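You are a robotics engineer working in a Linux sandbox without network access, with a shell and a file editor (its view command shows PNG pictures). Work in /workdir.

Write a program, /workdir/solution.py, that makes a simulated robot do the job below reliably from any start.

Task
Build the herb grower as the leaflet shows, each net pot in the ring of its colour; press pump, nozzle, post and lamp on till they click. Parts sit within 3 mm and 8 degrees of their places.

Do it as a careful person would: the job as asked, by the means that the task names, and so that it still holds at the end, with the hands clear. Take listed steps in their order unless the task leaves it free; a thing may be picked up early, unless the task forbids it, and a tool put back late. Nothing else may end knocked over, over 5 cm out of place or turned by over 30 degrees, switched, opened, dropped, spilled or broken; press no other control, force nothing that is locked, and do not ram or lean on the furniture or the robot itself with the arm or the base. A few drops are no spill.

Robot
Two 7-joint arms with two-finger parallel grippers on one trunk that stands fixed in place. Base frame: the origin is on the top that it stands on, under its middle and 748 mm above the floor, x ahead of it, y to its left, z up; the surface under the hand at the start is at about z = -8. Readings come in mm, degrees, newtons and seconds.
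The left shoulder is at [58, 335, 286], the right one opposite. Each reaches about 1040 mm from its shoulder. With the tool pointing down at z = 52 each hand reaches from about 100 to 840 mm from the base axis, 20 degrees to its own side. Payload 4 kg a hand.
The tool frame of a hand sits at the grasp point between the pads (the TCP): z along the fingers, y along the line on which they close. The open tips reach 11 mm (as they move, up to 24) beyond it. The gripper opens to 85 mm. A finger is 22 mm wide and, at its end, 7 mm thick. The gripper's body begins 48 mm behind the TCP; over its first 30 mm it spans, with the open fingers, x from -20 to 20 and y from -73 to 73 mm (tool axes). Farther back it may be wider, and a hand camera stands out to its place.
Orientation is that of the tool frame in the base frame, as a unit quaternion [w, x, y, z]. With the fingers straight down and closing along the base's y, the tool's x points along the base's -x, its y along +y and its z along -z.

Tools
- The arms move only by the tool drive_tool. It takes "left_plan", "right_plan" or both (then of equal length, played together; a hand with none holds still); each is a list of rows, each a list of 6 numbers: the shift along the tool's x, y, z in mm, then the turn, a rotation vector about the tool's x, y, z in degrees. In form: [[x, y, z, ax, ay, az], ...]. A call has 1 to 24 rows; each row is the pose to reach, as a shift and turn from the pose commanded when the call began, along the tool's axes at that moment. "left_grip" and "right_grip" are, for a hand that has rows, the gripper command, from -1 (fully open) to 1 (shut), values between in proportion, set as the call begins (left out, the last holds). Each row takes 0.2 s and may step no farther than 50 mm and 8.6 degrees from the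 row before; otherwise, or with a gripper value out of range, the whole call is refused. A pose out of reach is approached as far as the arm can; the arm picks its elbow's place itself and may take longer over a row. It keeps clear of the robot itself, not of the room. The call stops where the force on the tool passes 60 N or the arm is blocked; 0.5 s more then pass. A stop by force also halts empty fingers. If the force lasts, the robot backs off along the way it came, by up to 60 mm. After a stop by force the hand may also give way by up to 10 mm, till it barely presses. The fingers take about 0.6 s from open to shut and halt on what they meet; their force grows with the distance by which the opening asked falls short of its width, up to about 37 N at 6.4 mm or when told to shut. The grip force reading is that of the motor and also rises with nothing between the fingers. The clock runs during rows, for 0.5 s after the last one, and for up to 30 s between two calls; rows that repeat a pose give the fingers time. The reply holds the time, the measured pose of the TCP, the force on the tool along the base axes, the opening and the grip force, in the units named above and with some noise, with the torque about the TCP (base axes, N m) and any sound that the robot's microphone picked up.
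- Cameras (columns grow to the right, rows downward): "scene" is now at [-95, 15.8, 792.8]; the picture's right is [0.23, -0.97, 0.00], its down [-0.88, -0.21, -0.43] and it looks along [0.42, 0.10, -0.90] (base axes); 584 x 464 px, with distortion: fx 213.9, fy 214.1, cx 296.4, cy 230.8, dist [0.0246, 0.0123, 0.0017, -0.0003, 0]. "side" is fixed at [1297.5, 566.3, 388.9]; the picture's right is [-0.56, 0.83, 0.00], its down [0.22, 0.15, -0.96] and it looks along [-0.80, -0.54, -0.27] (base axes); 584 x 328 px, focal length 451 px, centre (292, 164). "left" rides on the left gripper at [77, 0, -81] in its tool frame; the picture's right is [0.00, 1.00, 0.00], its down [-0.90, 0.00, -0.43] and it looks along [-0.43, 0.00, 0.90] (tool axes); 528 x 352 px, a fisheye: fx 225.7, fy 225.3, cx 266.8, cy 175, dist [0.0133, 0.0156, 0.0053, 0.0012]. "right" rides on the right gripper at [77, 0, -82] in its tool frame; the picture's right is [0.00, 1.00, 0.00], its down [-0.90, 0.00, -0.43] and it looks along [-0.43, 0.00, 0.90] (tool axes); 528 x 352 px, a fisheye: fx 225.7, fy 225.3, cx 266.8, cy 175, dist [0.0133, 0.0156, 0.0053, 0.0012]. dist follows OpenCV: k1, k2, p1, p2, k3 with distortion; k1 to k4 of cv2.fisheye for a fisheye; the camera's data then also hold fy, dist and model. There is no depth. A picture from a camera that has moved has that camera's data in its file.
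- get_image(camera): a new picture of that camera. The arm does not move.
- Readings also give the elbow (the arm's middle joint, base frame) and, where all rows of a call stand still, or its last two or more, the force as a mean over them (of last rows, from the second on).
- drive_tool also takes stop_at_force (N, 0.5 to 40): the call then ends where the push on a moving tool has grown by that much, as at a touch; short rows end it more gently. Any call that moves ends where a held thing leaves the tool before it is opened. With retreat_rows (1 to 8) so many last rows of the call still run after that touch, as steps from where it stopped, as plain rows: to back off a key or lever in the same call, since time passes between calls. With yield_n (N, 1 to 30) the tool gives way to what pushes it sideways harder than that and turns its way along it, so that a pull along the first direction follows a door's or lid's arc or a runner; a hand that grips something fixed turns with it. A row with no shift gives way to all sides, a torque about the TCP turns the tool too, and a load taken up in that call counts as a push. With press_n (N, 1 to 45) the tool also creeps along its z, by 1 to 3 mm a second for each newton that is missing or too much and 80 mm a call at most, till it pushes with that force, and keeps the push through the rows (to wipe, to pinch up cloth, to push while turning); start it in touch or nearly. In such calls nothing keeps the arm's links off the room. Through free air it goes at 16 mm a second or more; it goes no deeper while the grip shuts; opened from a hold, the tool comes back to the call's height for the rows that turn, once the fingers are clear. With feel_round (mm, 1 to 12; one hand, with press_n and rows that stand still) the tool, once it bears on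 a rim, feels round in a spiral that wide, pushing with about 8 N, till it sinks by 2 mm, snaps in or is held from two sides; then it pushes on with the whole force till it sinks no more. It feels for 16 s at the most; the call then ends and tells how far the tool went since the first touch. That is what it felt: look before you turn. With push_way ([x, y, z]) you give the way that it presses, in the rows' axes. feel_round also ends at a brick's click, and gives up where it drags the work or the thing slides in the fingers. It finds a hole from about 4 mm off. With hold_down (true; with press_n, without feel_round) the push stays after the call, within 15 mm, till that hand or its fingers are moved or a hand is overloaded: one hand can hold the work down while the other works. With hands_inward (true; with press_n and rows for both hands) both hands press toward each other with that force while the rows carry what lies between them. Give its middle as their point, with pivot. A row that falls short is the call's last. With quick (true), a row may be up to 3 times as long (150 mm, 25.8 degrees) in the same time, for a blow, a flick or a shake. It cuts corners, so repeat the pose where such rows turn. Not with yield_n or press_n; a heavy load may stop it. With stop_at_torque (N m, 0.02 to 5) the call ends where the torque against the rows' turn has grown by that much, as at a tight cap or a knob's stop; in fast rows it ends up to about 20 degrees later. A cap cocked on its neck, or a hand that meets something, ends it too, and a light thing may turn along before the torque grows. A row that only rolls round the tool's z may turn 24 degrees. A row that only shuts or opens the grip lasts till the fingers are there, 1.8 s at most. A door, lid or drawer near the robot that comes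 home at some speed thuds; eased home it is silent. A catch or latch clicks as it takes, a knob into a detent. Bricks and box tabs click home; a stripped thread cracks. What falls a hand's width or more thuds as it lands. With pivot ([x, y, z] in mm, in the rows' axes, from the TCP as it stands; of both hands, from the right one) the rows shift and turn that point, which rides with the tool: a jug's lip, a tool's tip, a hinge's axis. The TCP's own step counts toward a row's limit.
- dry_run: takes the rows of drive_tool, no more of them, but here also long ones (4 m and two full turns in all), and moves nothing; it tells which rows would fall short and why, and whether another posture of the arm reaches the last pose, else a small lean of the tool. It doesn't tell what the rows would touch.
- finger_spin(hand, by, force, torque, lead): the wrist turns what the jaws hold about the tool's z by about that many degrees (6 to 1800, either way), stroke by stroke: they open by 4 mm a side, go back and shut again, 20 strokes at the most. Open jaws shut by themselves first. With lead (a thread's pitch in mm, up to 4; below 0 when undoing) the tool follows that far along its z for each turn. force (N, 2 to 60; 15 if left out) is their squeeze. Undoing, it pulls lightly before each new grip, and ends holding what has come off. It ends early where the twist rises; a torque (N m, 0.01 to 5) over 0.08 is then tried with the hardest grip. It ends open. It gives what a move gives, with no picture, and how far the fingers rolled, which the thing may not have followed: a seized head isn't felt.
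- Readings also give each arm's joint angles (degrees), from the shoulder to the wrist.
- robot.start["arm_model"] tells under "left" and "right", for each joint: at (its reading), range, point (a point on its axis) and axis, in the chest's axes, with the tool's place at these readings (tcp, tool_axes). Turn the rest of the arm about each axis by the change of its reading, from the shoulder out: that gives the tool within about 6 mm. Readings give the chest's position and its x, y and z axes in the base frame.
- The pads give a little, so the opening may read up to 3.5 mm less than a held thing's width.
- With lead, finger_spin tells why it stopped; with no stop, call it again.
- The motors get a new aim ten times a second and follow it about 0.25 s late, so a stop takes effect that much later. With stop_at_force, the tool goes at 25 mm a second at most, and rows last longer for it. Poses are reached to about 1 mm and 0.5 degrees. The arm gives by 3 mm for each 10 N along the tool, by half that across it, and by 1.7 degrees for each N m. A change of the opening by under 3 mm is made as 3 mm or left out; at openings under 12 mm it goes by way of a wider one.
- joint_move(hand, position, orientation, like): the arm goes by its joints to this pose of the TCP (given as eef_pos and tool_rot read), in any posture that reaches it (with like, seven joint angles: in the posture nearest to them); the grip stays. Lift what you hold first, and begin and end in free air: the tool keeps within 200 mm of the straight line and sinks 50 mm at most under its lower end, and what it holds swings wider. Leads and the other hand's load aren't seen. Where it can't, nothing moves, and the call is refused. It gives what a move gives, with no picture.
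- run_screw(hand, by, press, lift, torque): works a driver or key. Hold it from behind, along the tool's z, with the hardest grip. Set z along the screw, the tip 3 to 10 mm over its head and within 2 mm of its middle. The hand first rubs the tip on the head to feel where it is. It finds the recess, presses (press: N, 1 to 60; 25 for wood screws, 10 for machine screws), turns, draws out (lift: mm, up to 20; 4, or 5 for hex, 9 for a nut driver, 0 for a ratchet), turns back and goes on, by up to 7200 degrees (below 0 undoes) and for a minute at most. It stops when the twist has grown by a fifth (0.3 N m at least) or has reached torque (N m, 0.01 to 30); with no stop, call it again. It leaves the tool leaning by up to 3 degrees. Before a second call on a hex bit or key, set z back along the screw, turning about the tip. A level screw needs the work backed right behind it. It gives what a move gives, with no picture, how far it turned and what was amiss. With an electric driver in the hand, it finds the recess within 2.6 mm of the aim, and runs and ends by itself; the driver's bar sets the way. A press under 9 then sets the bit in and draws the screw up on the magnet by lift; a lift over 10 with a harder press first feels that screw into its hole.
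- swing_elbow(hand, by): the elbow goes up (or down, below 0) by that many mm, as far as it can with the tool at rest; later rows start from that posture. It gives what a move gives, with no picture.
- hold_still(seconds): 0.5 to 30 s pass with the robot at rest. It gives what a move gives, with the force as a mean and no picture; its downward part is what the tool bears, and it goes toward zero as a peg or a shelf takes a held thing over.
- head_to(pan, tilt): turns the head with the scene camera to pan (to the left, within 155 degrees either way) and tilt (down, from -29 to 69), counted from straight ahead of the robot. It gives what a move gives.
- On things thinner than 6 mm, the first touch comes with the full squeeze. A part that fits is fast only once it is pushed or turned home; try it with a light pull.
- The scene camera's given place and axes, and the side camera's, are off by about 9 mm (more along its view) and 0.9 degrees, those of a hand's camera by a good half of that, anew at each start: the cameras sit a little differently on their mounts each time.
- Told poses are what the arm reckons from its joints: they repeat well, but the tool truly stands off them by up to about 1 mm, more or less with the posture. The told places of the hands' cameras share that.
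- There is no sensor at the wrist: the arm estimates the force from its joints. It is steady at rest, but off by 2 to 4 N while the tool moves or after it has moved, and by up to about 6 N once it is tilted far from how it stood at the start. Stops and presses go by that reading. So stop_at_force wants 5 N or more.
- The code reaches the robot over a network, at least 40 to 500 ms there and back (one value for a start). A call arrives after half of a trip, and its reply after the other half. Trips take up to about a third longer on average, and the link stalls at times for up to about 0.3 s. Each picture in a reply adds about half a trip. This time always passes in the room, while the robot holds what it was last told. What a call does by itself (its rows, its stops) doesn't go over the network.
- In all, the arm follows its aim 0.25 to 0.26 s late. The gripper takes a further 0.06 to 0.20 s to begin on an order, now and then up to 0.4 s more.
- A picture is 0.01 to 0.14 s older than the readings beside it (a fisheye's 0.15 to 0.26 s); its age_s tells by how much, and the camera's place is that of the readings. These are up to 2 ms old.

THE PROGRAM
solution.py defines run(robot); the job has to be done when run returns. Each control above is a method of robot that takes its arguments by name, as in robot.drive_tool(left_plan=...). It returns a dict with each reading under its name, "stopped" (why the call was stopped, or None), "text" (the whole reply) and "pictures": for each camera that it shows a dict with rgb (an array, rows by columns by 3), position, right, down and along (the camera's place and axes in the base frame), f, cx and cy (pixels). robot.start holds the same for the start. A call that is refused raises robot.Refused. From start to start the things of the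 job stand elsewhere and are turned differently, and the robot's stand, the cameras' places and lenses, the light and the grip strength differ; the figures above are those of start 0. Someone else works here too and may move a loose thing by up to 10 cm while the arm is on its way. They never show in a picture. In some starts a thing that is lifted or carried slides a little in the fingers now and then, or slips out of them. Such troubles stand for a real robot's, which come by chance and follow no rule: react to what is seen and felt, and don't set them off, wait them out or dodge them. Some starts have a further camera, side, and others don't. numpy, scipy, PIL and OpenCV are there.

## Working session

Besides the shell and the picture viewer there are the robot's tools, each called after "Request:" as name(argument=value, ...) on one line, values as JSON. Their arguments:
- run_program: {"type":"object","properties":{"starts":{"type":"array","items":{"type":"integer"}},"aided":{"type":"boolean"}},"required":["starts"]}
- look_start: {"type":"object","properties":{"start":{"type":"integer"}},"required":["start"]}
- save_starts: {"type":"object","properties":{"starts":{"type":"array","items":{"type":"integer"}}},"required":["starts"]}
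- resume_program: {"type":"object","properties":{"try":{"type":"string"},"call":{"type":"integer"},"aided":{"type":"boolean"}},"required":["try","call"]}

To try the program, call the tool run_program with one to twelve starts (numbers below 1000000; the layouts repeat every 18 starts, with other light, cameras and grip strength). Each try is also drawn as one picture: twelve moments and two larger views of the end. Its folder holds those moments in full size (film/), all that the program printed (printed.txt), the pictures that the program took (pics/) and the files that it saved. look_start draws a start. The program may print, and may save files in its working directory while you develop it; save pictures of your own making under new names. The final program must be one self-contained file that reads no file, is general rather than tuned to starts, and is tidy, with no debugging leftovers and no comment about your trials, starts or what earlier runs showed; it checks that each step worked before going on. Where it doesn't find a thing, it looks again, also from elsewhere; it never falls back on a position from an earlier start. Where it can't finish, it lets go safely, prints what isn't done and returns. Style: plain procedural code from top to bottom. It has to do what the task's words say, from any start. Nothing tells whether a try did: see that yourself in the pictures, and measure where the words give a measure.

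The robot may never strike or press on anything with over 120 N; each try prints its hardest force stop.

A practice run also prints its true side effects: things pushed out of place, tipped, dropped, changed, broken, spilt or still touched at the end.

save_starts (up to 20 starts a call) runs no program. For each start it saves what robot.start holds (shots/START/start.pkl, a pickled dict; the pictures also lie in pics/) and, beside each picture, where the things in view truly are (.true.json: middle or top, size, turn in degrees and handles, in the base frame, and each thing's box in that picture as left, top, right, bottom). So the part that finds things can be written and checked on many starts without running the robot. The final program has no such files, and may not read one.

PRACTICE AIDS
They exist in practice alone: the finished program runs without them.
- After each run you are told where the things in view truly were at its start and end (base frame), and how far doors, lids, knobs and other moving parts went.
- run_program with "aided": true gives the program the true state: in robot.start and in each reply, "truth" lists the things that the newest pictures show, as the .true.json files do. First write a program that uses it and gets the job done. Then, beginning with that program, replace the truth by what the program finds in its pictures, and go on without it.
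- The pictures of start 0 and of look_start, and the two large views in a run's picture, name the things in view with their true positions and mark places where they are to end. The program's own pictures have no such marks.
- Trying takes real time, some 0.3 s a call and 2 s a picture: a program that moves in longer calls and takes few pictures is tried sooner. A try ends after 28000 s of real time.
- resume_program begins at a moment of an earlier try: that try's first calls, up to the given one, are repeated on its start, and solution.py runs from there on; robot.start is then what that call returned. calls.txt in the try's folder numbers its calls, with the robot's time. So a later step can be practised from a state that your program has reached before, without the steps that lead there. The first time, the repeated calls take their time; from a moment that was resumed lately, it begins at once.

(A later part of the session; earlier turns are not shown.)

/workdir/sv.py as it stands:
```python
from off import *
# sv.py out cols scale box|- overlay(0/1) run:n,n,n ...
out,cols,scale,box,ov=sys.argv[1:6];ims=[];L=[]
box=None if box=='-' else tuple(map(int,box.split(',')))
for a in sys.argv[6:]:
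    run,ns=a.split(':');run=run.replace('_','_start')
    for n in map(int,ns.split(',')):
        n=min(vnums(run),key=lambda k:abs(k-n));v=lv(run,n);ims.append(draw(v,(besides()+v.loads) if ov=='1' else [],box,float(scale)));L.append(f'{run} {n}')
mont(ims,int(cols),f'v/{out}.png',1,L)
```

Request:
run_program(starts=[72,73,74,75,76,77,78,80,81,82,84,87])

```text
start 72: the program ran to its end; ended at 1040 s after 530 calls; force stops 0; side effects: none; picture: runs/020_start72/film.png
truly, at the start (base frame, mm): herb grower tank middle [448.0, -128.0, 32.0], turned 70.0 degrees; filter block middle [687.0, 109.0, 14.0], turned 168.0 degrees; level float middle [683.0, 55.0, 38.0], turned -76.0 degrees; planting deck middle [429.0, 291.0, 11.0], turned 3.0 degrees; green net pot middle [713.0, 230.0, 20.0], turned -18.0 degrees; peat pellet middle [589.0, -172.0, 23.0], turned -14.0 degrees; seedling dome middle [631.0, 73.0, 13.0], turned 76.0 degrees; yellow net pot middle [705.0, 168.0, 20.0], turned -21.0 degrees; peat pellet middle [585.0, 95.0, 23.0], turned 166.0 degrees; seedling dome middle [586.0, -3.0, 13.0], turned 166.0 degrees; purple net pot middle [479.0, -291.0, 20.0], turned -14.0 degrees; peat pellet middle [575.0, -220.0, 23.0], turned 99.0 degrees; seedling dome middle [419.0, -287.0, 13.0], turned 76.0 degrees; red net pot middle [661.0, -6.0, 20.0], turned 0.0 degrees; peat pellet middle [561.0, -262.0, 23.0], turned 59.0 degrees; seedling dome middle [467.0, 22.0, 13.0], turned 152.0 degrees
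truly, at the end (base frame, mm): herb grower tank middle [450.0, -128.0, 32.0], turned 70.0 degrees; filter block middle [450.0, -168.0, 18.0], turned 71.0 degrees; level float middle [421.0, -118.0, 42.0], turned -73.0 degrees; planting deck middle [463.0, -133.0, 72.0], turned 71.0 degrees; green net pot middle [469.0, -199.0, 61.0], turned -48.0 degrees; peat pellet middle [450.0, -64.0, 68.0], turned -96.0 degrees; seedling dome middle [468.0, -199.0, 89.0], turned 84.0 degrees; yellow net pot middle [509.0, -85.0, 61.0], turned -105.0 degrees; peat pellet middle [410.0, -178.0, 68.0], turned -37.0 degrees; seedling dome middle [410.0, -178.0, 89.0], turned 123.0 degrees; purple net pot middle [410.0, -178.0, 61.0], turned -95.0 degrees; peat pellet middle [509.0, -85.0, 68.0], turned 165.0 degrees; seedling dome middle [508.0, -85.0, 89.0], turned -174.0 degrees; red net pot middle [450.0, -64.0, 61.0], turned 1.0 degrees; peat pellet middle [469.0, -199.0, 68.0], turned 154.0 degrees; seedling dome middle [450.0, -64.0, 89.0], turned 96.0 degrees
The herb grower is built.

start 73: the program ran to its end; ended at 1311 s after 708 calls; force stops 0; side effects: none; picture: runs/020_start73/film.png
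truly, at the start (base frame, mm): herb grower tank middle [444.0, 68.0, 32.0], turned 45.0 degrees; filter block middle [759.0, 121.0, 14.0], turned 160.0 degrees; level float middle [620.0, 285.0, 38.0], turned 50.0 degrees; planting deck middle [606.0, 480.0, 11.0], turned -121.0 degrees; green net pot middle [852.0, 252.0, 20.0], turned -36.0 degrees; peat pellet middle [567.0, -39.0, 23.0], turned 140.0 degrees; seedling dome middle [706.0, 144.0, 13.0], turned 50.0 degrees; yellow net pot middle [791.0, 202.0, 20.0], turned -55.0 degrees; peat pellet middle [669.0, 102.0, 23.0], turned 145.0 degrees; seedling dome middle [609.0, 121.0, 13.0], turned 140.0 degrees; purple net pot middle [424.0, -142.0, 20.0], turned -41.0 degrees; peat pellet middle [541.0, -70.0, 23.0], turned 140.0 degrees; seedling dome middle [468.0, -187.0, 13.0], turned 58.0 degrees; red net pot middle [707.0, 65.0, 20.0], turned -124.0 degrees; peat pellet middle [511.0, -132.0, 23.0], turned -179.0 degrees; seedling dome middle [563.0, 159.0, 13.0], turned 140.0 degrees
truly, at the end (base frame, mm): herb grower tank middle [434.0, 60.0, 32.0], turned 42.0 degrees; filter block middle [415.0, 24.0, 18.0], turned 42.0 degrees; level float middle [414.0, 82.0, 42.0], turned 84.0 degrees; planting deck middle [443.0, 49.0, 72.0], turned 42.0 degrees; green net pot middle [416.0, -12.0, 61.0], turned -146.0 degrees; peat pellet middle [464.0, 115.0, 68.0], turned -122.0 degrees; seedling dome middle [506.0, 68.0, 89.0], turned -116.0 degrees; yellow net pot middle [506.0, 68.0, 61.0], turned -148.0 degrees; peat pellet middle [506.0, 68.0, 68.0], turned 141.0 degrees; seedling dome middle [464.0, 115.0, 89.0], turned 5.0 degrees; purple net pot middle [374.0, 35.0, 61.0], turned 171.0 degrees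; peat pellet middle [374.0, 35.0, 68.0], turned 8.0 degrees; seedling dome middle [374.0, 35.0, 89.0], turned 24.0 degrees; red net pot middle [464.0, 115.0, 61.0], turned 146.0 degrees; peat pellet middle [416.0, -11.0, 68.0], turned 95.0 degrees; seedling dome middle [415.0, -12.0, 89.0], turned -27.0 degrees
The herb grower is built.

start 74: the program ran to its end; ended at 1045 s after 522 calls; force stops 0; side effects: none; picture: runs/020_start74/film.png
truly, at the start (base frame, mm): herb grower tank middle [538.0, -131.0, 32.0], turned 96.0 degrees; filter block middle [648.0, 186.0, 14.0], turned -174.0 degrees; level float middle [541.0, 148.0, 38.0], turned -169.0 degrees; planting deck middle [299.0, 219.0, 12.0], turned -159.0 degrees; green net pot middle [632.0, 322.0, 20.0], turned -7.0 degrees; peat pellet middle [691.0, -131.0, 24.0], turned 120.0 degrees; seedling dome middle [636.0, 130.0, 14.0], turned 96.0 degrees; yellow net pot middle [646.0, 241.0, 20.0], turned 5.0 degrees; peat pellet middle [695.0, -38.0, 24.0], turned -84.0 degrees; seedling dome middle [582.0, 32.0, 14.0], turned -169.0 degrees; purple net pot middle [646.0, -298.0, 20.0], turned 4.0 degrees; peat pellet middle [705.0, -218.0, 24.0], turned -104.0 degrees; seedling dome middle [556.0, -283.0, 14.0], turned 99.0 degrees; red net pot middle [654.0, 68.0, 20.0], turned 2.0 degrees; peat pellet middle [710.0, -290.0, 24.0], turned -96.0 degrees; seedling dome middle [520.0, 23.0, 14.0], turned -173.0 degrees
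truly, at the end (base frame, mm): herb grower tank middle [543.0, -131.0, 32.0], turned 96.0 degrees; filter block middle [561.0, -166.0, 18.0], turned 97.0 degrees; level float middle [514.0, -135.0, 42.0], turned 155.0 degrees; planting deck middle [557.0, -130.0, 73.0], turned 96.0 degrees; green net pot middle [590.0, -187.0, 61.0], turned -10.0 degrees; peat pellet middle [590.0, -187.0, 69.0], turned 44.0 degrees; seedling dome middle [578.0, -68.0, 90.0], turned 108.0 degrees; yellow net pot middle [578.0, -67.0, 61.0], turned 0.0 degrees; peat pellet middle [578.0, -68.0, 69.0], turned 7.0 degrees; seedling dome middle [590.0, -188.0, 90.0], turned 13.0 degrees; purple net pot middle [530.0, -194.0, 61.0], turned 88.0 degrees; peat pellet middle [516.0, -73.0, 69.0], turned -4.0 degrees; seedling dome middle [530.0, -194.0, 90.0], turned 95.0 degrees; red net pot middle [516.0, -74.0, 61.0], turned 41.0 degrees; peat pellet middle [530.0, -194.0, 69.0], turned 33.0 degrees; seedling dome middle [516.0, -74.0, 90.0], turned 66.0 degrees
The herb grower is built.

start 75: the program ran to its end; ended at 883 s after 489 calls; force stops 0; side effects: none; picture: runs/020_start75/film.png
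truly, at the start (base frame, mm): herb grower tank middle [457.0, 32.0, 31.0], turned 84.0 degrees; filter block middle [672.0, 317.0, 13.0], turned 178.0 degrees; level float middle [671.0, 246.0, 37.0], turned -175.0 degrees; planting deck middle [372.0, 450.0, 10.0], turned -96.0 degrees; green net pot middle [678.0, 446.0, 19.0], turned 25.0 degrees; peat pellet middle [607.0, -64.0, 22.0], turned -114.0 degrees; seedling dome middle [616.0, 262.0, 12.0], turned 89.0 degrees; yellow net pot middle [663.0, 379.0, 19.0], turned -4.0 degrees; peat pellet middle [560.0, 284.0, 22.0], turned -170.0 degrees; seedling dome middle [554.0, 183.0, 12.0], turned 179.0 degrees; purple net pot middle [547.0, -127.0, 19.0], turned -1.0 degrees; peat pellet middle [648.0, -12.0, 22.0], turned 13.0 degrees; seedling dome middle [487.0, -135.0, 12.0], turned 89.0 degrees; red net pot middle [618.0, 190.0, 19.0], turned -3.0 degrees; peat pellet middle [619.0, -134.0, 22.0], turned 42.0 degrees; seedling dome middle [496.0, 177.0, 12.0], turned 179.0 degrees
truly, at the end (base frame, mm): herb grower tank middle [458.0, 29.0, 31.0], turned 84.0 degrees; filter block middle [468.0, -9.0, 17.0], turned 84.0 degrees; level float middle [427.0, 32.0, 41.0], turned -71.0 degrees; planting deck middle [472.0, 28.0, 71.0], turned 84.0 degrees; green net pot middle [493.0, -35.0, 60.0], turned 36.0 degrees; peat pellet middle [493.0, -35.0, 67.0], turned -110.0 degrees; seedling dome middle [444.0, 91.0, 88.0], turned 167.0 degrees; yellow net pot middle [506.0, 85.0, 60.0], turned 75.0 degrees; peat pellet middle [432.0, -28.0, 67.0], turned -170.0 degrees; seedling dome middle [493.0, -34.0, 88.0], turned 101.0 degrees; purple net pot middle [431.0, -28.0, 60.0], turned 12.0 degrees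; peat pellet middle [506.0, 85.0, 67.0], turned 45.0 degrees; seedling dome middle [431.0, -28.0, 88.0], turned 150.0 degrees; red net pot middle [444.0, 91.0, 60.0], turned 16.0 degrees; peat pellet middle [444.0, 91.0, 67.0], turned 59.0 degrees; seedling dome middle [506.0, 85.0, 88.0], turned 84.0 degrees
The herb grower is built.

start 76: the program ran to its end; ended at 847 s after 501 calls; force stops 0; side effects: none; picture: runs/020_start76/film.png
truly, at the start (base frame, mm): herb grower tank middle [479.0, -15.0, 25.0], turned 87.0 degrees; filter block middle [689.0, 231.0, 7.0], turned -162.0 degrees; level float middle [539.0, 212.0, 31.0], turned 177.0 degrees; planting deck middle [428.0, 326.0, 5.0], turned 80.0 degrees; green net pot middle [692.0, 374.0, 13.0], turned -11.0 degrees; peat pellet middle [644.0, -173.0, 17.0], turned -40.0 degrees; seedling dome middle [628.0, 198.0, 7.0], turned 87.0 degrees; yellow net pot middle [678.0, 312.0, 13.0], turned -3.0 degrees; peat pellet middle [578.0, 210.0, 17.0], turned 177.0 degrees; seedling dome middle [564.0, 120.0, 7.0], turned 177.0 degrees; purple net pot middle [549.0, -189.0, 13.0], turned -3.0 degrees; peat pellet middle [651.0, -95.0, 17.0], turned -84.0 degrees; seedling dome middle [489.0, -196.0, 7.0], turned 87.0 degrees; red net pot middle [640.0, 136.0, 13.0], turned -7.0 degrees; peat pellet middle [599.0, -192.0, 17.0], turned 87.0 degrees; seedling dome middle [504.0, 123.0, 7.0], turned 177.0 degrees
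truly, at the end (base frame, mm): herb grower tank middle [481.0, -17.0, 25.0], turned 87.0 degrees; filter block middle [493.0, -55.0, 11.0], turned 87.0 degrees; level float middle [451.0, -15.0, 35.0], turned 152.0 degrees; planting deck middle [495.0, -18.0, 66.0], turned 87.0 degrees; green net pot middle [519.0, -80.0, 54.0], turned 47.0 degrees; peat pellet middle [463.0, 43.0, 62.0], turned -17.0 degrees; seedling dome middle [464.0, 44.0, 83.0], turned 178.0 degrees; yellow net pot middle [526.0, 40.0, 54.0], turned 48.0 degrees; peat pellet middle [457.0, -77.0, 62.0], turned -139.0 degrees; seedling dome middle [519.0, -80.0, 83.0], turned 123.0 degrees; purple net pot middle [457.0, -77.0, 54.0], turned 73.0 degrees; peat pellet middle [526.0, 40.0, 62.0], turned -157.0 degrees; seedling dome middle [457.0, -77.0, 83.0], turned 162.0 degrees; red net pot middle [463.0, 44.0, 54.0], turned 48.0 degrees; peat pellet middle [519.0, -80.0, 62.0], turned 114.0 degrees; seedling dome middle [527.0, 40.0, 83.0], turned 94.0 degrees
The herb grower is built.

start 77: the program ran to its end; ended at 876 s after 482 calls; force stops 0; side effects: none; picture: runs/020_start77/film.png
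truly, at the start (base frame, mm): herb grower tank middle [515.0, -139.0, 32.0], turned 95.0 degrees; filter block middle [629.0, 192.0, 14.0], turned -168.0 degrees; level float middle [446.0, 107.0, 38.0], turned -167.0 degrees; planting deck middle [356.0, 230.0, 12.0], turned 106.0 degrees; green net pot middle [589.0, 331.0, 20.0], turned 8.0 degrees; peat pellet middle [643.0, -97.0, 24.0], turned -165.0 degrees; seedling dome middle [586.0, 127.0, 14.0], turned 103.0 degrees; yellow net pot middle [607.0, 252.0, 20.0], turned 14.0 degrees; peat pellet middle [535.0, 126.0, 24.0], turned -167.0 degrees; seedling dome middle [555.0, 25.0, 14.0], turned -165.0 degrees; purple net pot middle [658.0, -285.0, 20.0], turned 37.0 degrees; peat pellet middle [696.0, -217.0, 24.0], turned 39.0 degrees; seedling dome middle [683.0, -150.0, 14.0], turned -178.0 degrees; red net pot middle [632.0, 69.0, 20.0], turned -69.0 degrees; peat pellet middle [710.0, -259.0, 24.0], turned 95.0 degrees; seedling dome middle [488.0, 10.0, 14.0], turned 178.0 degrees
truly, at the end (base frame, mm): herb grower tank middle [516.0, -139.0, 32.0], turned 96.0 degrees; filter block middle [534.0, -175.0, 18.0], turned 96.0 degrees; level float middle [486.0, -142.0, 42.0], turned 150.0 degrees; planting deck middle [531.0, -138.0, 73.0], turned 96.0 degrees; green net pot middle [564.0, -195.0, 61.0], turned 17.0 degrees; peat pellet middle [502.0, -202.0, 69.0], turned -175.0 degrees; seedling dome middle [552.0, -75.0, 90.0], turned -172.0 degrees; yellow net pot middle [552.0, -76.0, 61.0], turned 51.0 degrees; peat pellet middle [552.0, -75.0, 69.0], turned 152.0 degrees; seedling dome middle [502.0, -201.0, 90.0], turned 110.0 degrees; purple net pot middle [502.0, -202.0, 61.0],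 turned 80.0 degrees; peat pellet middle [490.0, -82.0, 69.0], turned 61.0 degrees; seedling dome middle [564.0, -195.0, 90.0], turned 172.0 degrees; red net pot middle [490.0, -82.0, 61.0], turned 15.0 degrees; peat pellet middle [564.0, -195.0, 69.0], turned 102.0 degrees; seedling dome middle [490.0, -82.0, 90.0], turned 38.0 degrees
The herb grower is built.

start 78: the program ran to its end; ended at 832 s after 488 calls; force stops 0; side effects: none; picture: runs/020_start78/film.png
truly, at the start (base frame, mm): herb grower tank middle [461.0, -33.0, 30.0], turned 88.0 degrees; filter block middle [697.0, 161.0, 12.0], turned 155.0 degrees; level float middle [553.0, 192.0, 36.0], turned 170.0 degrees; planting deck middle [349.0, 354.0, 9.0], turned 95.0 degrees; green net pot middle [718.0, 337.0, 18.0], turned -9.0 degrees; peat pellet middle [608.0, -62.0, 21.0], turned 170.0 degrees; seedling dome middle [640.0, 166.0, 11.0], turned 80.0 degrees; yellow net pot middle [707.0, 267.0, 18.0], turned -15.0 degrees; peat pellet middle [502.0, 290.0, 21.0], turned -132.0 degrees; seedling dome middle [566.0, 99.0, 11.0], turned 170.0 degrees; purple net pot middle [552.0, -223.0, 18.0], turned -154.0 degrees; peat pellet middle [608.0, -130.0, 21.0], turned 176.0 degrees; seedling dome middle [449.0, -205.0, 11.0], turned 80.0 degrees; red net pot middle [655.0, 94.0, 18.0], turned 138.0 degrees; peat pellet middle [591.0, -172.0, 21.0], turned 86.0 degrees; seedling dome middle [507.0, 109.0, 11.0], turned 170.0 degrees
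truly, at the end (base frame, mm): herb grower tank middle [465.0, -36.0, 30.0], turned 88.0 degrees; filter block middle [477.0, -74.0, 16.0], turned 88.0 degrees; level float middle [435.0, -35.0, 40.0], turned -85.0 degrees; planting deck middle [479.0, -37.0, 70.0], turned 88.0 degrees; green net pot middle [504.0, -98.0, 59.0], turned -101.0 degrees; peat pellet middle [504.0, -98.0, 66.0], turned -143.0 degrees; seedling dome middle [447.0, 25.0, 87.0], turned -18.0 degrees; yellow net pot middle [509.0, 22.0, 59.0], turned 32.0 degrees; peat pellet middle [442.0, -96.0, 66.0], turned -137.0 degrees; seedling dome middle [504.0, -98.0, 87.0], turned 95.0 degrees; purple net pot middle [442.0, -96.0, 59.0], turned -124.0 degrees; peat pellet middle [446.0, 24.0, 66.0], turned 101.0 degrees; seedling dome middle [442.0, -96.0, 87.0], turned 80.0 degrees; red net pot middle [447.0, 25.0, 59.0], turned 148.0 degrees; peat pellet middle [508.0, 22.0, 66.0], turned -135.0 degrees; seedling dome middle [509.0, 21.0, 87.0], turned 67.0 degrees
The herb grower is built.

start 80: the program ran to its end; ended at 974 s after 532 calls; force stops 0; side effects: none; picture: runs/020_start80/film.png
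truly, at the start (base frame, mm): herb grower tank middle [537.0, -169.0, 24.0], turned 103.0 degrees; filter block middle [661.0, 106.0, 6.0], turned 20.0 degrees; level float middle [451.0, 87.0, 30.0], turned -164.0 degrees; planting deck middle [268.0, 181.0, 4.0], turned -96.0 degrees; green net pot middle [617.0, 265.0, 12.0], turned 5.0 degrees; peat pellet middle [684.0, -141.0, 16.0], turned 171.0 degrees; seedling dome middle [609.0, 81.0, 6.0], turned 102.0 degrees; yellow net pot middle [645.0, 178.0, 12.0], turned 16.0 degrees; peat pellet middle [558.0, 80.0, 16.0], turned -168.0 degrees; seedling dome middle [567.0, -10.0, 6.0], turned -168.0 degrees; purple net pot middle [657.0, -338.0, 12.0], turned 23.0 degrees; peat pellet middle [704.0, -272.0, 16.0], turned 20.0 degrees; seedling dome middle [573.0, -335.0, 6.0], turned 102.0 degrees; red net pot middle [645.0, 23.0, 12.0], turned -11.0 degrees; peat pellet middle [734.0, -353.0, 16.0], turned 107.0 degrees; seedling dome middle [495.0, -26.0, 6.0], turned -168.0 degrees
truly, at the end (base frame, mm): herb grower tank middle [540.0, -169.0, 24.0], turned 103.0 degrees; filter block middle [563.0, -203.0, 10.0], turned 103.0 degrees; level float middle [512.0, -176.0, 34.0], turned -132.0 degrees; planting deck middle [554.0, -166.0, 65.0], turned 103.0 degrees; green net pot middle [595.0, -218.0, 53.0], turned -23.0 degrees; peat pellet middle [595.0, -218.0, 61.0], turned -111.0 degrees; seedling dome middle [566.0, -101.0, 82.0], turned 71.0 degrees; yellow net pot middle [567.0, -101.0, 53.0], turned -35.0 degrees; peat pellet middle [535.0, -234.0, 61.0], turned -59.0 degrees; seedling dome middle [506.0, -116.0, 82.0], turned 153.0 degrees; purple net pot middle [535.0, -233.0, 53.0],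 turned 77.0 degrees; peat pellet middle [506.0, -116.0, 61.0], turned 80.0 degrees; seedling dome middle [535.0, -233.0, 82.0], turned -173.0 degrees; red net pot middle [506.0, -116.0, 53.0], turned -14.0 degrees; peat pellet middle [567.0, -101.0, 61.0], turned 177.0 degrees; seedling dome middle [595.0, -218.0, 82.0], turned 158.0 degrees
The herb grower is built.

start 81: the program ran to its end; ended at 841 s after 501 calls; force stops 0; side effects: none; picture: runs/020_start81/film.png
truly, at the start (base frame, mm): herb grower tank middle [481.0, 85.0, 26.0], turned 102.0 degrees; filter block middle [613.0, 399.0, 8.0], turned -169.0 degrees; level float middle [472.0, 335.0, 32.0], turned -170.0 degrees; planting deck middle [293.0, 426.0, 5.0], turned -61.0 degrees; green net pot middle [588.0, 538.0, 14.0], turned 4.0 degrees; peat pellet middle [623.0, 110.0, 17.0], turned -163.0 degrees; seedling dome middle [586.0, 335.0, 7.0], turned 95.0 degrees; yellow net pot middle [587.0, 464.0, 14.0], turned 4.0 degrees; peat pellet middle [512.0, 341.0, 17.0], turned -170.0 degrees; seedling dome middle [554.0, 241.0, 7.0], turned -167.0 degrees; purple net pot middle [644.0, 28.0, 14.0], turned -178.0 degrees; peat pellet middle [632.0, -96.0, 17.0], turned 72.0 degrees; seedling dome middle [513.0, -75.0, 7.0], turned 100.0 degrees; red net pot middle [615.0, 276.0, 14.0], turned -83.0 degrees; peat pellet middle [583.0, -88.0, 17.0], turned -171.0 degrees; seedling dome middle [444.0, 226.0, 7.0], turned -170.0 degrees
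truly, at the end (base frame, mm): herb grower tank middle [487.0, 87.0, 26.0], turned 102.0 degrees; filter block middle [509.0, 53.0, 12.0], turned 103.0 degrees; level float middle [457.0, 80.0, 36.0], turned 170.0 degrees; planting deck middle [501.0, 89.0, 66.0], turned 102.0 degrees; green net pot middle [541.0, 36.0, 55.0], turned 14.0 degrees; peat pellet middle [454.0, 140.0, 62.0], turned -131.0 degrees; seedling dome middle [455.0, 140.0, 83.0], turned 97.0 degrees; yellow net pot middle [514.0, 153.0, 55.0], turned 57.0 degrees; peat pellet middle [480.0, 23.0, 62.0], turned -151.0 degrees; seedling dome middle [541.0, 36.0, 83.0], turned -73.0 degrees; purple net pot middle [480.0, 23.0, 55.0], turned -122.0 degrees; peat pellet middle [514.0, 153.0, 62.0], turned -10.0 degrees; seedling dome middle [481.0, 23.0, 83.0], turned -164.0 degrees; red net pot middle [454.0, 140.0, 55.0], turned -58.0 degrees; peat pellet middle [541.0, 36.0, 62.0], turned 86.0 degrees; seedling dome middle [514.0, 152.0, 83.0], turned 123.0 degrees
The herb grower is built.

start 82: the program ran to its end; ended at 890 s after 508 calls; force stops 0; side effects: none; picture: runs/020_start82/film.png
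truly, at the start (base frame, mm): herb grower tank middle [468.0, 31.0, 26.0], turned 106.0 degrees; filter block middle [610.0, 359.0, 8.0], turned 180.0 degrees; level float middle [474.0, 291.0, 32.0], turned -170.0 degrees; planting deck middle [335.0, 381.0, 6.0], turned 90.0 degrees; green net pot middle [590.0, 479.0, 14.0], turned 15.0 degrees; peat pellet middle [643.0, -49.0, 18.0], turned 162.0 degrees; seedling dome middle [565.0, 297.0, 8.0], turned 100.0 degrees; yellow net pot middle [585.0, 412.0, 14.0], turned 10.0 degrees; peat pellet middle [514.0, 298.0, 18.0], turned -170.0 degrees; seedling dome middle [534.0, 194.0, 8.0], turned -168.0 degrees; purple net pot middle [599.0, -136.0, 14.0], turned 2.0 degrees; peat pellet middle [611.0, 17.0, 18.0], turned -84.0 degrees; seedling dome middle [516.0, -118.0, 8.0], turned 100.0 degrees; red net pot middle [615.0, 237.0, 14.0], turned 15.0 degrees; peat pellet middle [674.0, -127.0, 18.0], turned -146.0 degrees; seedling dome middle [459.0, 186.0, 8.0], turned -169.0 degrees
truly, at the end (base frame, mm): herb grower tank middle [468.0, 32.0, 26.0], turned 106.0 degrees; filter block middle [492.0, -1.0, 12.0], turned 106.0 degrees; level float middle [439.0, 23.0, 36.0], turned -154.0 degrees; planting deck middle [482.0, 36.0, 67.0], turned 106.0 degrees; green net pot middle [524.0, -14.0, 55.0], turned -4.0 degrees; peat pellet middle [490.0, 101.0, 63.0], turned 154.0 degrees; seedling dome middle [491.0, 102.0, 84.0], turned 172.0 degrees; yellow net pot middle [491.0, 102.0, 55.0], turned 51.0 degrees; peat pellet middle [465.0, -32.0, 63.0], turned -90.0 degrees; seedling dome middle [524.0, -14.0, 84.0], turned -116.0 degrees; purple net pot middle [465.0, -32.0, 55.0], turned 18.0 degrees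; peat pellet middle [431.0, 83.0, 63.0], turned -50.0 degrees; seedling dome middle [465.0, -32.0, 84.0], turned 123.0 degrees; red net pot middle [431.0, 83.0, 55.0], turned 20.0 degrees; peat pellet middle [524.0, -14.0, 63.0], turned 98.0 degrees; seedling dome middle [432.0, 84.0, 84.0], turned 45.0 degrees
The herb grower is built.

start 84: the program ran to its end; ended at 896 s after 515 calls; force stops 0; side effects: none; picture: runs/020_start84/film.png
truly, at the start (base frame, mm): herb grower tank middle [461.0, -144.0, 31.0], turned 106.0 degrees; filter block middle [592.0, 186.0, 13.0], turned -161.0 degrees; level float middle [624.0, 3.0, 37.0], turned 9.0 degrees; planting deck middle [252.0, 188.0, 11.0], turned -85.0 degrees; green net pot middle [557.0, 309.0, 19.0], turned 49.0 degrees; peat pellet middle [589.0, -70.0, 23.0], turned -168.0 degrees; seedling dome middle [572.0, 126.0, 13.0], turned 101.0 degrees; yellow net pot middle [563.0, 238.0, 19.0], turned 21.0 degrees; peat pellet middle [521.0, 127.0, 23.0], turned -169.0 degrees; seedling dome middle [510.0, 15.0, 13.0], turned -173.0 degrees; purple net pot middle [625.0, -294.0, 19.0], turned 18.0 degrees; peat pellet middle [629.0, -104.0, 23.0], turned -177.0 degrees; seedling dome middle [529.0, -289.0, 13.0], turned 101.0 degrees; red net pot middle [598.0, 58.0, 19.0], turned -6.0 degrees; peat pellet middle [682.0, -290.0, 23.0], turned 97.0 degrees; seedling dome middle [440.0, 9.0, 13.0], turned 126.0 degrees
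truly, at the end (base frame, mm): herb grower tank middle [486.0, -164.0, 31.0], turned 106.0 degrees; filter block middle [509.0, -196.0, 17.0], turned 105.0 degrees; level float middle [457.0, -172.0, 41.0], turned 6.0 degrees; planting deck middle [499.0, -160.0, 72.0], turned 106.0 degrees; green net pot middle [542.0, -211.0, 60.0], turned -53.0 degrees; peat pellet middle [542.0, -212.0, 68.0], turned 171.0 degrees; seedling dome middle [509.0, -96.0, 89.0], turned 33.0 degrees; yellow net pot middle [510.0, -95.0, 60.0], turned 67.0 degrees; peat pellet middle [510.0, -95.0, 68.0], turned 107.0 degrees; seedling dome middle [450.0, -112.0, 89.0], turned 81.0 degrees; purple net pot middle [482.0, -227.0, 60.0], turned 24.0 degrees; peat pellet middle [450.0, -112.0, 68.0], turned -171.0 degrees; seedling dome middle [542.0, -212.0, 89.0], turned 130.0 degrees; red net pot middle [450.0, -112.0, 60.0], turned 9.0 degrees; peat pellet middle [482.0, -228.0, 68.0], turned 88.0 degrees; seedling dome middle [482.0, -227.0, 89.0], turned -175.0 degrees
The herb grower is built.

start 87: the program ran to its end; ended at 850 s after 499 calls; force stops 0; side effects: none; picture: runs/020_start87/film.png
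truly, at the start (base frame, mm): herb grower tank middle [508.0, -100.0, 25.0], turned 80.0 degrees; filter block middle [712.0, 84.0, 7.0], turned 87.0 degrees; level float middle [677.0, -115.0, 31.0], turned 53.0 degrees; planting deck middle [329.0, 315.0, 4.0], turned 50.0 degrees; green net pot middle [739.0, 314.0, 13.0], turned -5.0 degrees; peat pellet middle [635.0, -56.0, 16.0], turned 161.0 degrees; seedling dome middle [661.0, 127.0, 6.0], turned 79.0 degrees; yellow net pot middle [712.0, 200.0, 13.0], turned -34.0 degrees; peat pellet middle [609.0, 148.0, 16.0], turned 164.0 degrees; seedling dome middle [588.0, 59.0, 6.0], turned 169.0 degrees; purple net pot middle [531.0, -246.0, 13.0], turned -11.0 degrees; peat pellet middle [614.0, -165.0, 16.0], turned 171.0 degrees; seedling dome middle [470.0, -244.0, 6.0], turned 79.0 degrees; red net pot middle [649.0, 58.0, 13.0], turned -11.0 degrees; peat pellet middle [576.0, -291.0, 16.0], turned -77.0 degrees; seedling dome middle [527.0, 67.0, 6.0], turned 163.0 degrees
truly, at the end (base frame, mm): herb grower tank middle [509.0, -101.0, 25.0], turned 80.0 degrees; filter block middle [517.0, -140.0, 11.0], turned 80.0 degrees; level float middle [479.0, -96.0, 35.0], turned 15.0 degrees; planting deck middle [522.0, -103.0, 65.0], turned 80.0 degrees; green net pot middle [539.0, -166.0, 54.0], turned -48.0 degrees; peat pellet middle [560.0, -49.0, 61.0], turned -89.0 degrees; seedling dome middle [560.0, -49.0, 82.0], turned 25.0 degrees; yellow net pot middle [560.0, -49.0, 54.0], turned -43.0 degrees; peat pellet middle [477.0, -156.0, 61.0], turned -130.0 degrees; seedling dome middle [539.0, -166.0, 82.0], turned -144.0 degrees; purple net pot middle [477.0, -156.0, 54.0], turned 129.0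 degrees; peat pellet middle [539.0, -166.0, 61.0], turned -88.0 degrees; seedling dome middle [477.0, -156.0, 82.0], turned -109.0 degrees; red net pot middle [498.0, -37.0, 54.0], turned 134.0 degrees; peat pellet middle [498.0, -37.0, 61.0], turned -109.0 degrees; seedling dome middle [498.0, -37.0, 82.0], turned -138.0 degrees
The herb grower is built.
```

```bash
cd /workdir; cp -r src old/src20; ls runs/020_start72 runs/020_start72/film; cat runs/020_start72/printed.txt | head -5; for s in 72 73 74 75 76 77 78 80 81 82 84 87; do echo "## $s"; python tr.py 020_$s | grep -vE '^[0-9]+ (filter|deck|cap): [^;]*; >search (tank|deck)$' | grep -vE 'lamp: [^;]*; END' | cut -c1-260; done
```

```text
runs/020_start72:
calls.txt
film
film.png
final.pkl
joints.txt
log.txt
pics
printed.txt
solution.py
states
views

runs/020_start72/film:
00_0s.png
01_28s.png
02_71s.png
03_131s.png
04_191s.png
05_242s.png
06_340s.png
07_423s.png
08_589s.png
09_736s.png
10_962s.png
11_1040s.png
The herb grower is built.
## 72
410 cap: R c0.8 w34 [629 -63 29 y-17]>seat; retry; >search deck
## 73
36 pump: L c11.5 w42 [515 349 28 y-27]>[443 602 28 y120]; load 0.55 d[-1,0,4] r[0,-8,0]; >search pump; pump 75% [433 620 13 |78 45 y30] v4
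151 filter: L c2.6 w34 [755 124 37 |-5 -14 y-20]>seat; load 0.80 d[4,0,-3] r[0,4,0]; retry; <put False
200 filter: L c1.6 w34 hand>seat; load 0.62 d[-2,-1,0] r[0,-10,0]; load 0.78 d[2,1,0] r[0,9,0]; retry; <put False
250 filter: L c2.2 w34 hand>seat; load 0.58 d[-1,0,0] r[1,-7,0]; load 0.82 d[1,0,0] r[-1,5,0]; retry; <put False
299 filter: L c11.5 w34 hand>[399 530 32 |5 10 y117]; load 0.63 d[-2,-1,0] r[0,-10,0]; load 0.59 d[-7,-1,10] r[0,5,0]
310 filter: L c1.0 w34 [396 537 38 y-60]>seat; load 0.75 d[1,0,-4] r[1,-2,0]; >search tank
## 74
## 75
0 survey: >untwist
432 post: L c0.0 w26 [444 564 172 y120]>seat; >press_with_tips
## 76
37 pump: L c0.1 w42 [427 134 27 y-90]>seat; >press_with_tips
## 77
425 post: R c0.5 w26 [519 -372 173 y90]>seat; >press_with_tips
## 78
383 cap: L c1.0 w34 [642 21 28 y-28]>seat; retry; >search deck
## 80
37 pump: R c7.3 w42 [415 151 16 |3 -45 y4]>[489 -454 20 |-45 0 y90]; load 0.79 d[1,1,4] r[0,6,0]
79 nozzle: R c0.2 w28 [673 -88 28 y-34]>seat; STOP row 3 (right hand): the held thing left the tool; <put False; >search nozzle; nozzle 75% [648 -98 -11 |-1 -2 y0] v4
400 dome: R c0.8 w42 [494 -26 18 y85]>seat; load 0.78 d[1,0,4] r[0,-1,0]
## 81
60 nozzle: L c0.5 w28 [593 156 30 y14]>seat; >press_with_tips
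439 post: R c0.5 w26 [540 -138 166 y60]>seat; >press_with_tips
## 82
37 pump: L c7.5 w42 [327 160 28 |29 -7 y-104]>[448 -232 18 |-52 30 y-120]; load 0.66 d[2,0,0] r[0,5,0]
289 pellet: R c0.6 w23 [672 -127 57 y93]>seat; load 0.79 d[-2,0,4] r[0,1,0]
445 post: R c0.5 w26 [438 -210 167 y60]>seat; >press_with_tips
484 lamp: L c1.9 w25 [448 398 22 y10]>seat; load 0.75 d[0,-1,4] r[0,-2,0]; END calls 508 clock 889.6 real 1535 cpu 127
## 84
36 pump: R c12.8 w42 [364 -6 36 y-4]>[504 -431 36 y-90]; >search tank; tank 61% [498 -161 -2 y106] v4; <take False
456 post: R c0.5 w26 [522 -393 173 y90]>seat; >press_with_tips
## 87
```

View /workdir/runs/020_start73/film.png

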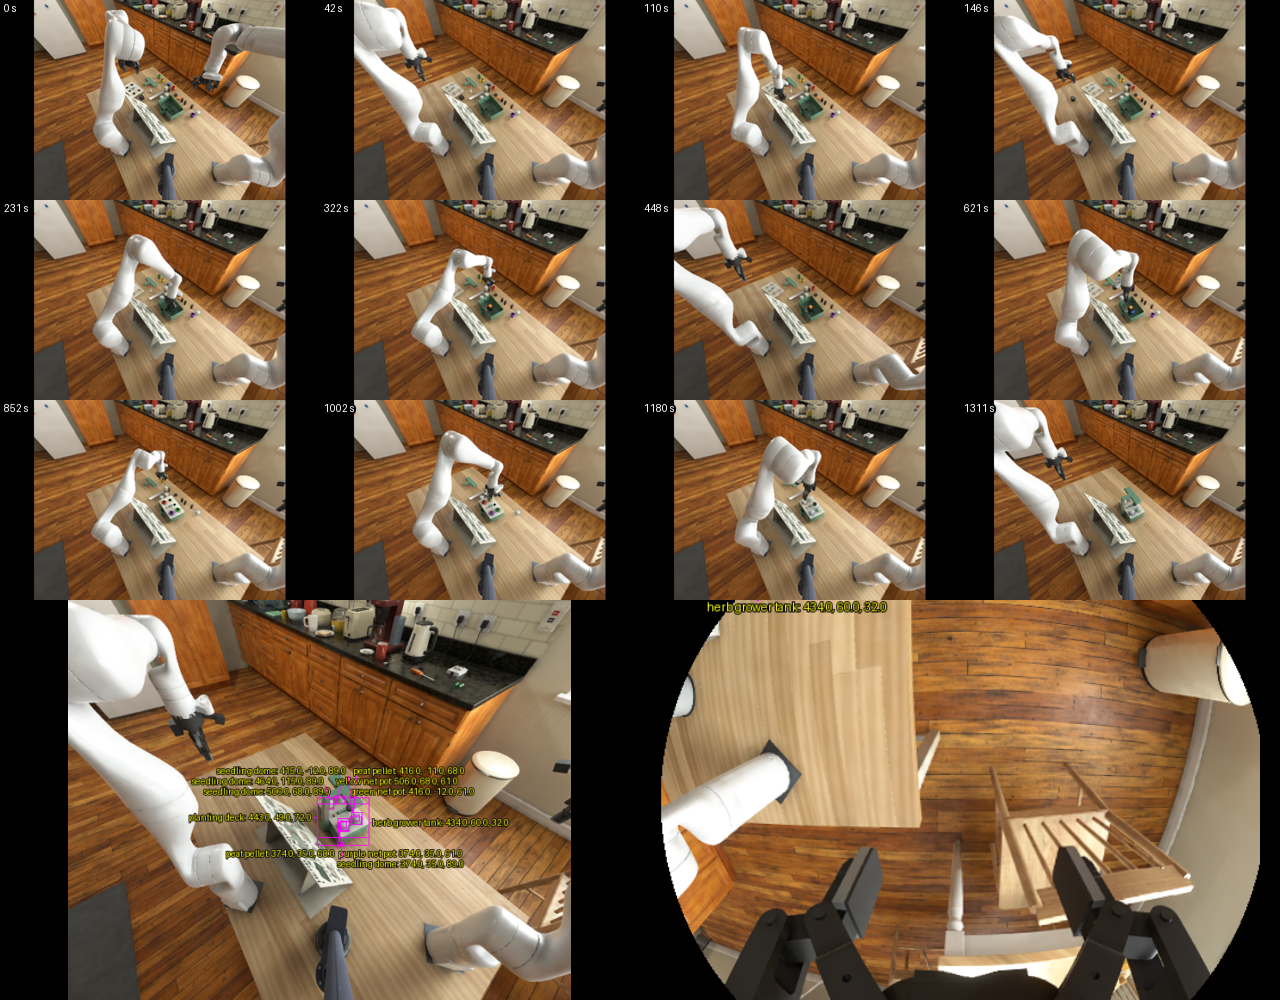

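```bash
cd /workdir && python lg.py 020_73 'filter call' 62 10 | cut -c1-140; python sv.py a 4 2 170,80,370,250 1 020_73:160,166,174,182,204,207,215,322
```

```text
 #157 l n1 [753.8 123.9 37.6 |-5.3 -14.2 y-20.5] F [-2.4 -0.9 1.3] gap 33.8/18
 #158 l n6 [753.7 123.9 125.7 |-5.3 -14.2 y-20.5] F [-2.4 -0.8 0.3] gap 33.8/19
<take True
 #159 l n12 [424.2 25.1 126.6 |10.8 -10.7 y45.3] F [0.8 0.2 0.4] gap 33.8/18
 view 160 left
 <load left True 0.71 [428.6 28.6 86.3 |-0.7 0.5 y45.5] in tool d [-0.1 0.6 -0.5] rot [-0. -0.8 -0.1]
 <track tank 0.72 0.72 [455.2 56.5 -3.3 |0 0 y45.4] d[0.1 -0.7 -0.5 |0 0 y0]
 #161 l n3 [424.0 25.9 126.2 |11.5 -11.0 y45.3] F [-0.7 -0.4 0.9] gap 33.8/18
 #162 l n6 [423.9 26.3 56.8 |11.5 -11.0 y45.3] F [-1. -0.7 1.2] gap 33.8/19
 view 163 left
 <load left True 0.80 [431.8 32.7 20.7 |2.7 -3.5 y45.7] in tool d [ 3.8 0.3 -3.1] rot [-0.5 4.5 -0.5]
 <track tank 0.64 0.64 [454.6 56.5 -3.1 |0 0 y45.4] d[-0.3 0.4 0.2 |0 0 y0.0]
 #164 l n3 [423.7 24.7 50.3 |8.9 -7.7 y45.0] F [-2. -0.8 1.3] gap 33.8/18
 #165 l n2 [422.8 24.7 49.7 |8.9 -7.9 y45.0] F [-0.6 0.7 2.8] gap 33.8/18
 #166 l n8 [422.3 24.7 49.7 |8.8 -8.0 y45.2] F [-0.7 0.2 2.3] gap 33.8/18 STOP row 4 touch
 #167 l n3 [422.9 25.3 53.6 |8.6 -7.6 y44.7] F [-1.3 -2.1 0.7] gap 33.8/18
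 view 168 left
 <load left True 0.77 [429.5 30.9 16.8 |1.3 -2.3 y45.4] in tool d [ 0.6 -0.3 0.1] rot [-0.6 2.6 -0.4]
 <track tank 0.63 0.63 [454.4 56.5 -3.3 |0 0 y45.4] d[-0.2 0.2 -0.2 |0 0 y0]
 #169 l n3 [422.7 24.3 50.2 |7.2 -5.0 y44.5] F [-3. 1.5 2.3] gap 33.8/18
 #170 l n2 [422.4 25.3 50.0 |7.3 -4.9 y44.4] F [-2.8 0.8 1.8] gap 33.8/19
 #171 l n8 [422.5 25.3 50.0 |7.3 -4.9 y44.4] F [-4.1 0.5 2.2] gap 33.8/18 STOP row 4 touch
 #172 l n3 [422.4 25.4 53.9 |7.5 -5.5 y44.6] F [-2.8 -0.3 0.6] gap 33.8/18
 view 173 left
 <load left True 0.72 [427.7 30.0 16.9 |-1.0 0.3 y45.6] in tool d [ 0.2 0.2 -0.1] rot [-0.5 -1.1 -0.2]
 <track tank 0.58 0.58 [454.5 56.8 -3.2 |0 0 y45.5] d[0.2 0.1 0.1 |0 0 y0.1]
 #174 l n3 [424.6 25.0 50.0 |8.1 -5.9 y44.5] F [-3.6 -1.5 1.2] gap 33.8/18
 #175 l n8 [424.5 25.0 50.0 |8.1 -5.9 y44.5] F [-4. -1.5 2. ] gap 33.8/18 STOP row 4 touch
 #176 l n3 [423.4 24.7 53.1 |8.5 -5.7 y44.5] F [-2.6 -1.7 0.7] gap 33.8/18
 view 177 left
 <load left True 0.79 [430.3 31.4 18.6 |0.9 -0.9 y45.7] in tool d [ 2.1 -0.1 -2. ] rot [-0.2 1.3 -0.2]
 <track tank 0.55 0.55 [454.6 56.7 -3.3 |0 0 y45.4] d[0.0 -0.1 -0.1 |0 0 y0]
 #178 l n3 [421.8 24.5 50.2 |7.4 -5.1 y44.1] F [-0.1 1. 6.4] gap 33.8/18
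 #179 l n2 [420.7 23.1 50.1 |7.5 -5.1 y44.2] F [0.9 2.4 6.9] gap 33.8/19
 #180 l n9 [419.6 22.8 50.4 |7.4 -4.9 y43.9] F [-1. -0.5 3.5] gap 33.8/18 STOP row 3 touch
 #181 l n3 [421.1 23.8 51.2 |8.0 -4.7 y44.4] F [-1.7 -1.9 2.8] gap 33.8/19
 view 182 left
 <load left True 0.74 [429.2 30.7 16.9 |2.1 -3.0 y45.9] in tool d [ 0.7 0.6 -0.3] rot [-0.8 3.4 -0.5]
 <track tank 0.56 0.56 [454.5 56.4 -3.2 |0 0 y45.5] d[-0.3 -0.1 0.1 |0 0 y0.0]
 #183 l n3 [423.4 25.5 49.9 |5.7 -1.8 y44.0] F [ 0. -0.8 6. ] gap 33.8/18
 #184 l n2 [423.2 25.5 49.9 |5.4 -2.0 y43.9] F [ 1.5 -2.5 5. ] gap 33.8/18
 #185 l n9 [422.2 25.3 50.3 |5.5 -1.9 y43.8] F [-1.3 -1.6 4.5] gap 33.8/19 STOP row 3 touch
 #186 l n3 [420.3 24.2 51.5 |5.9 -1.7 y43.9] F [ 0.4 -1.6 3.5] gap 33.8/18
 view 187 left
 <load left True 0.70 [425.2 28.6 16.2 |-2.1 2.2 y45.8] in tool d [-1. -0.1 0.4] rot [ 0. -3.1 -0.1]
 <track tank 0.55 0.55 [454.3 56.6 -3.1 |0 0 y45.4] d[0.0 0.3 0.1 |0 0 y-0.1]
 #188 l n3 [421.4 22.9 50.4 |8.2 -3.8 y43.7] F [-2.9 1. 9.5] gap 33.8/18
 #189 l n9 [421.6 23.0 50.4 |8.3 -3.7 y43.6] F [-0.9 0.9 2.7] gap 33.8/18 STOP row 3 touch
 #190 l n5 [421.9 23.7 119.8 |8.3 -3.7 y43.6] F [-1.4 0. 1.2] gap 33.8/18
 #191 l n16 [399.8 540.5 329.4 |-0.2 -0.2 y-49.8] F [-1.8 -2.5 -0.2] gap 33.8/19
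 #192 r n18 [405.2 66.7 193.4 |0 0.3 y180.0] F [-1. -0.6 -0.6] gap 85.1/0
 view 193 right
 #194 r n12 [436.9 105.5 193.1 |-0.3 -0.4 y99.9] F [-0.2 0.6 -0.4] gap 85.1/0
 view 195 right
 #196 r n10 [474.3 92.1 194.6 |0.3 0 y40.1] F [ 1. 0.8 -0.8] gap 85.1/0
 view 197 right
 #198 r n15 [463.4 32.5 193.6 |0.3 0 y-60.1] F [ 0.2 0.2 -0.5] gap 85.1/0
 #199 388.9s swing r n0 [463.7 32.6 193.8 |0.1 -0.1 y-60.0] F [-0.2 1.4 -1.2] gap 85.1/0
 view 200 right
 <track tank 0.58 0.58 [454.2 57.1 -3.1 |0 0 y45.3] d[0.3 0.5 0 |0 0 y-0.1]
 <track post 0.67 0.67 [512.3 266.6 6.8 |57.8 69.0 y50.0] d[1.3 0 -0.5 |0 -0.8 y0.0]
 <sits_right float True 0.71 0.56
(289 lines)
```

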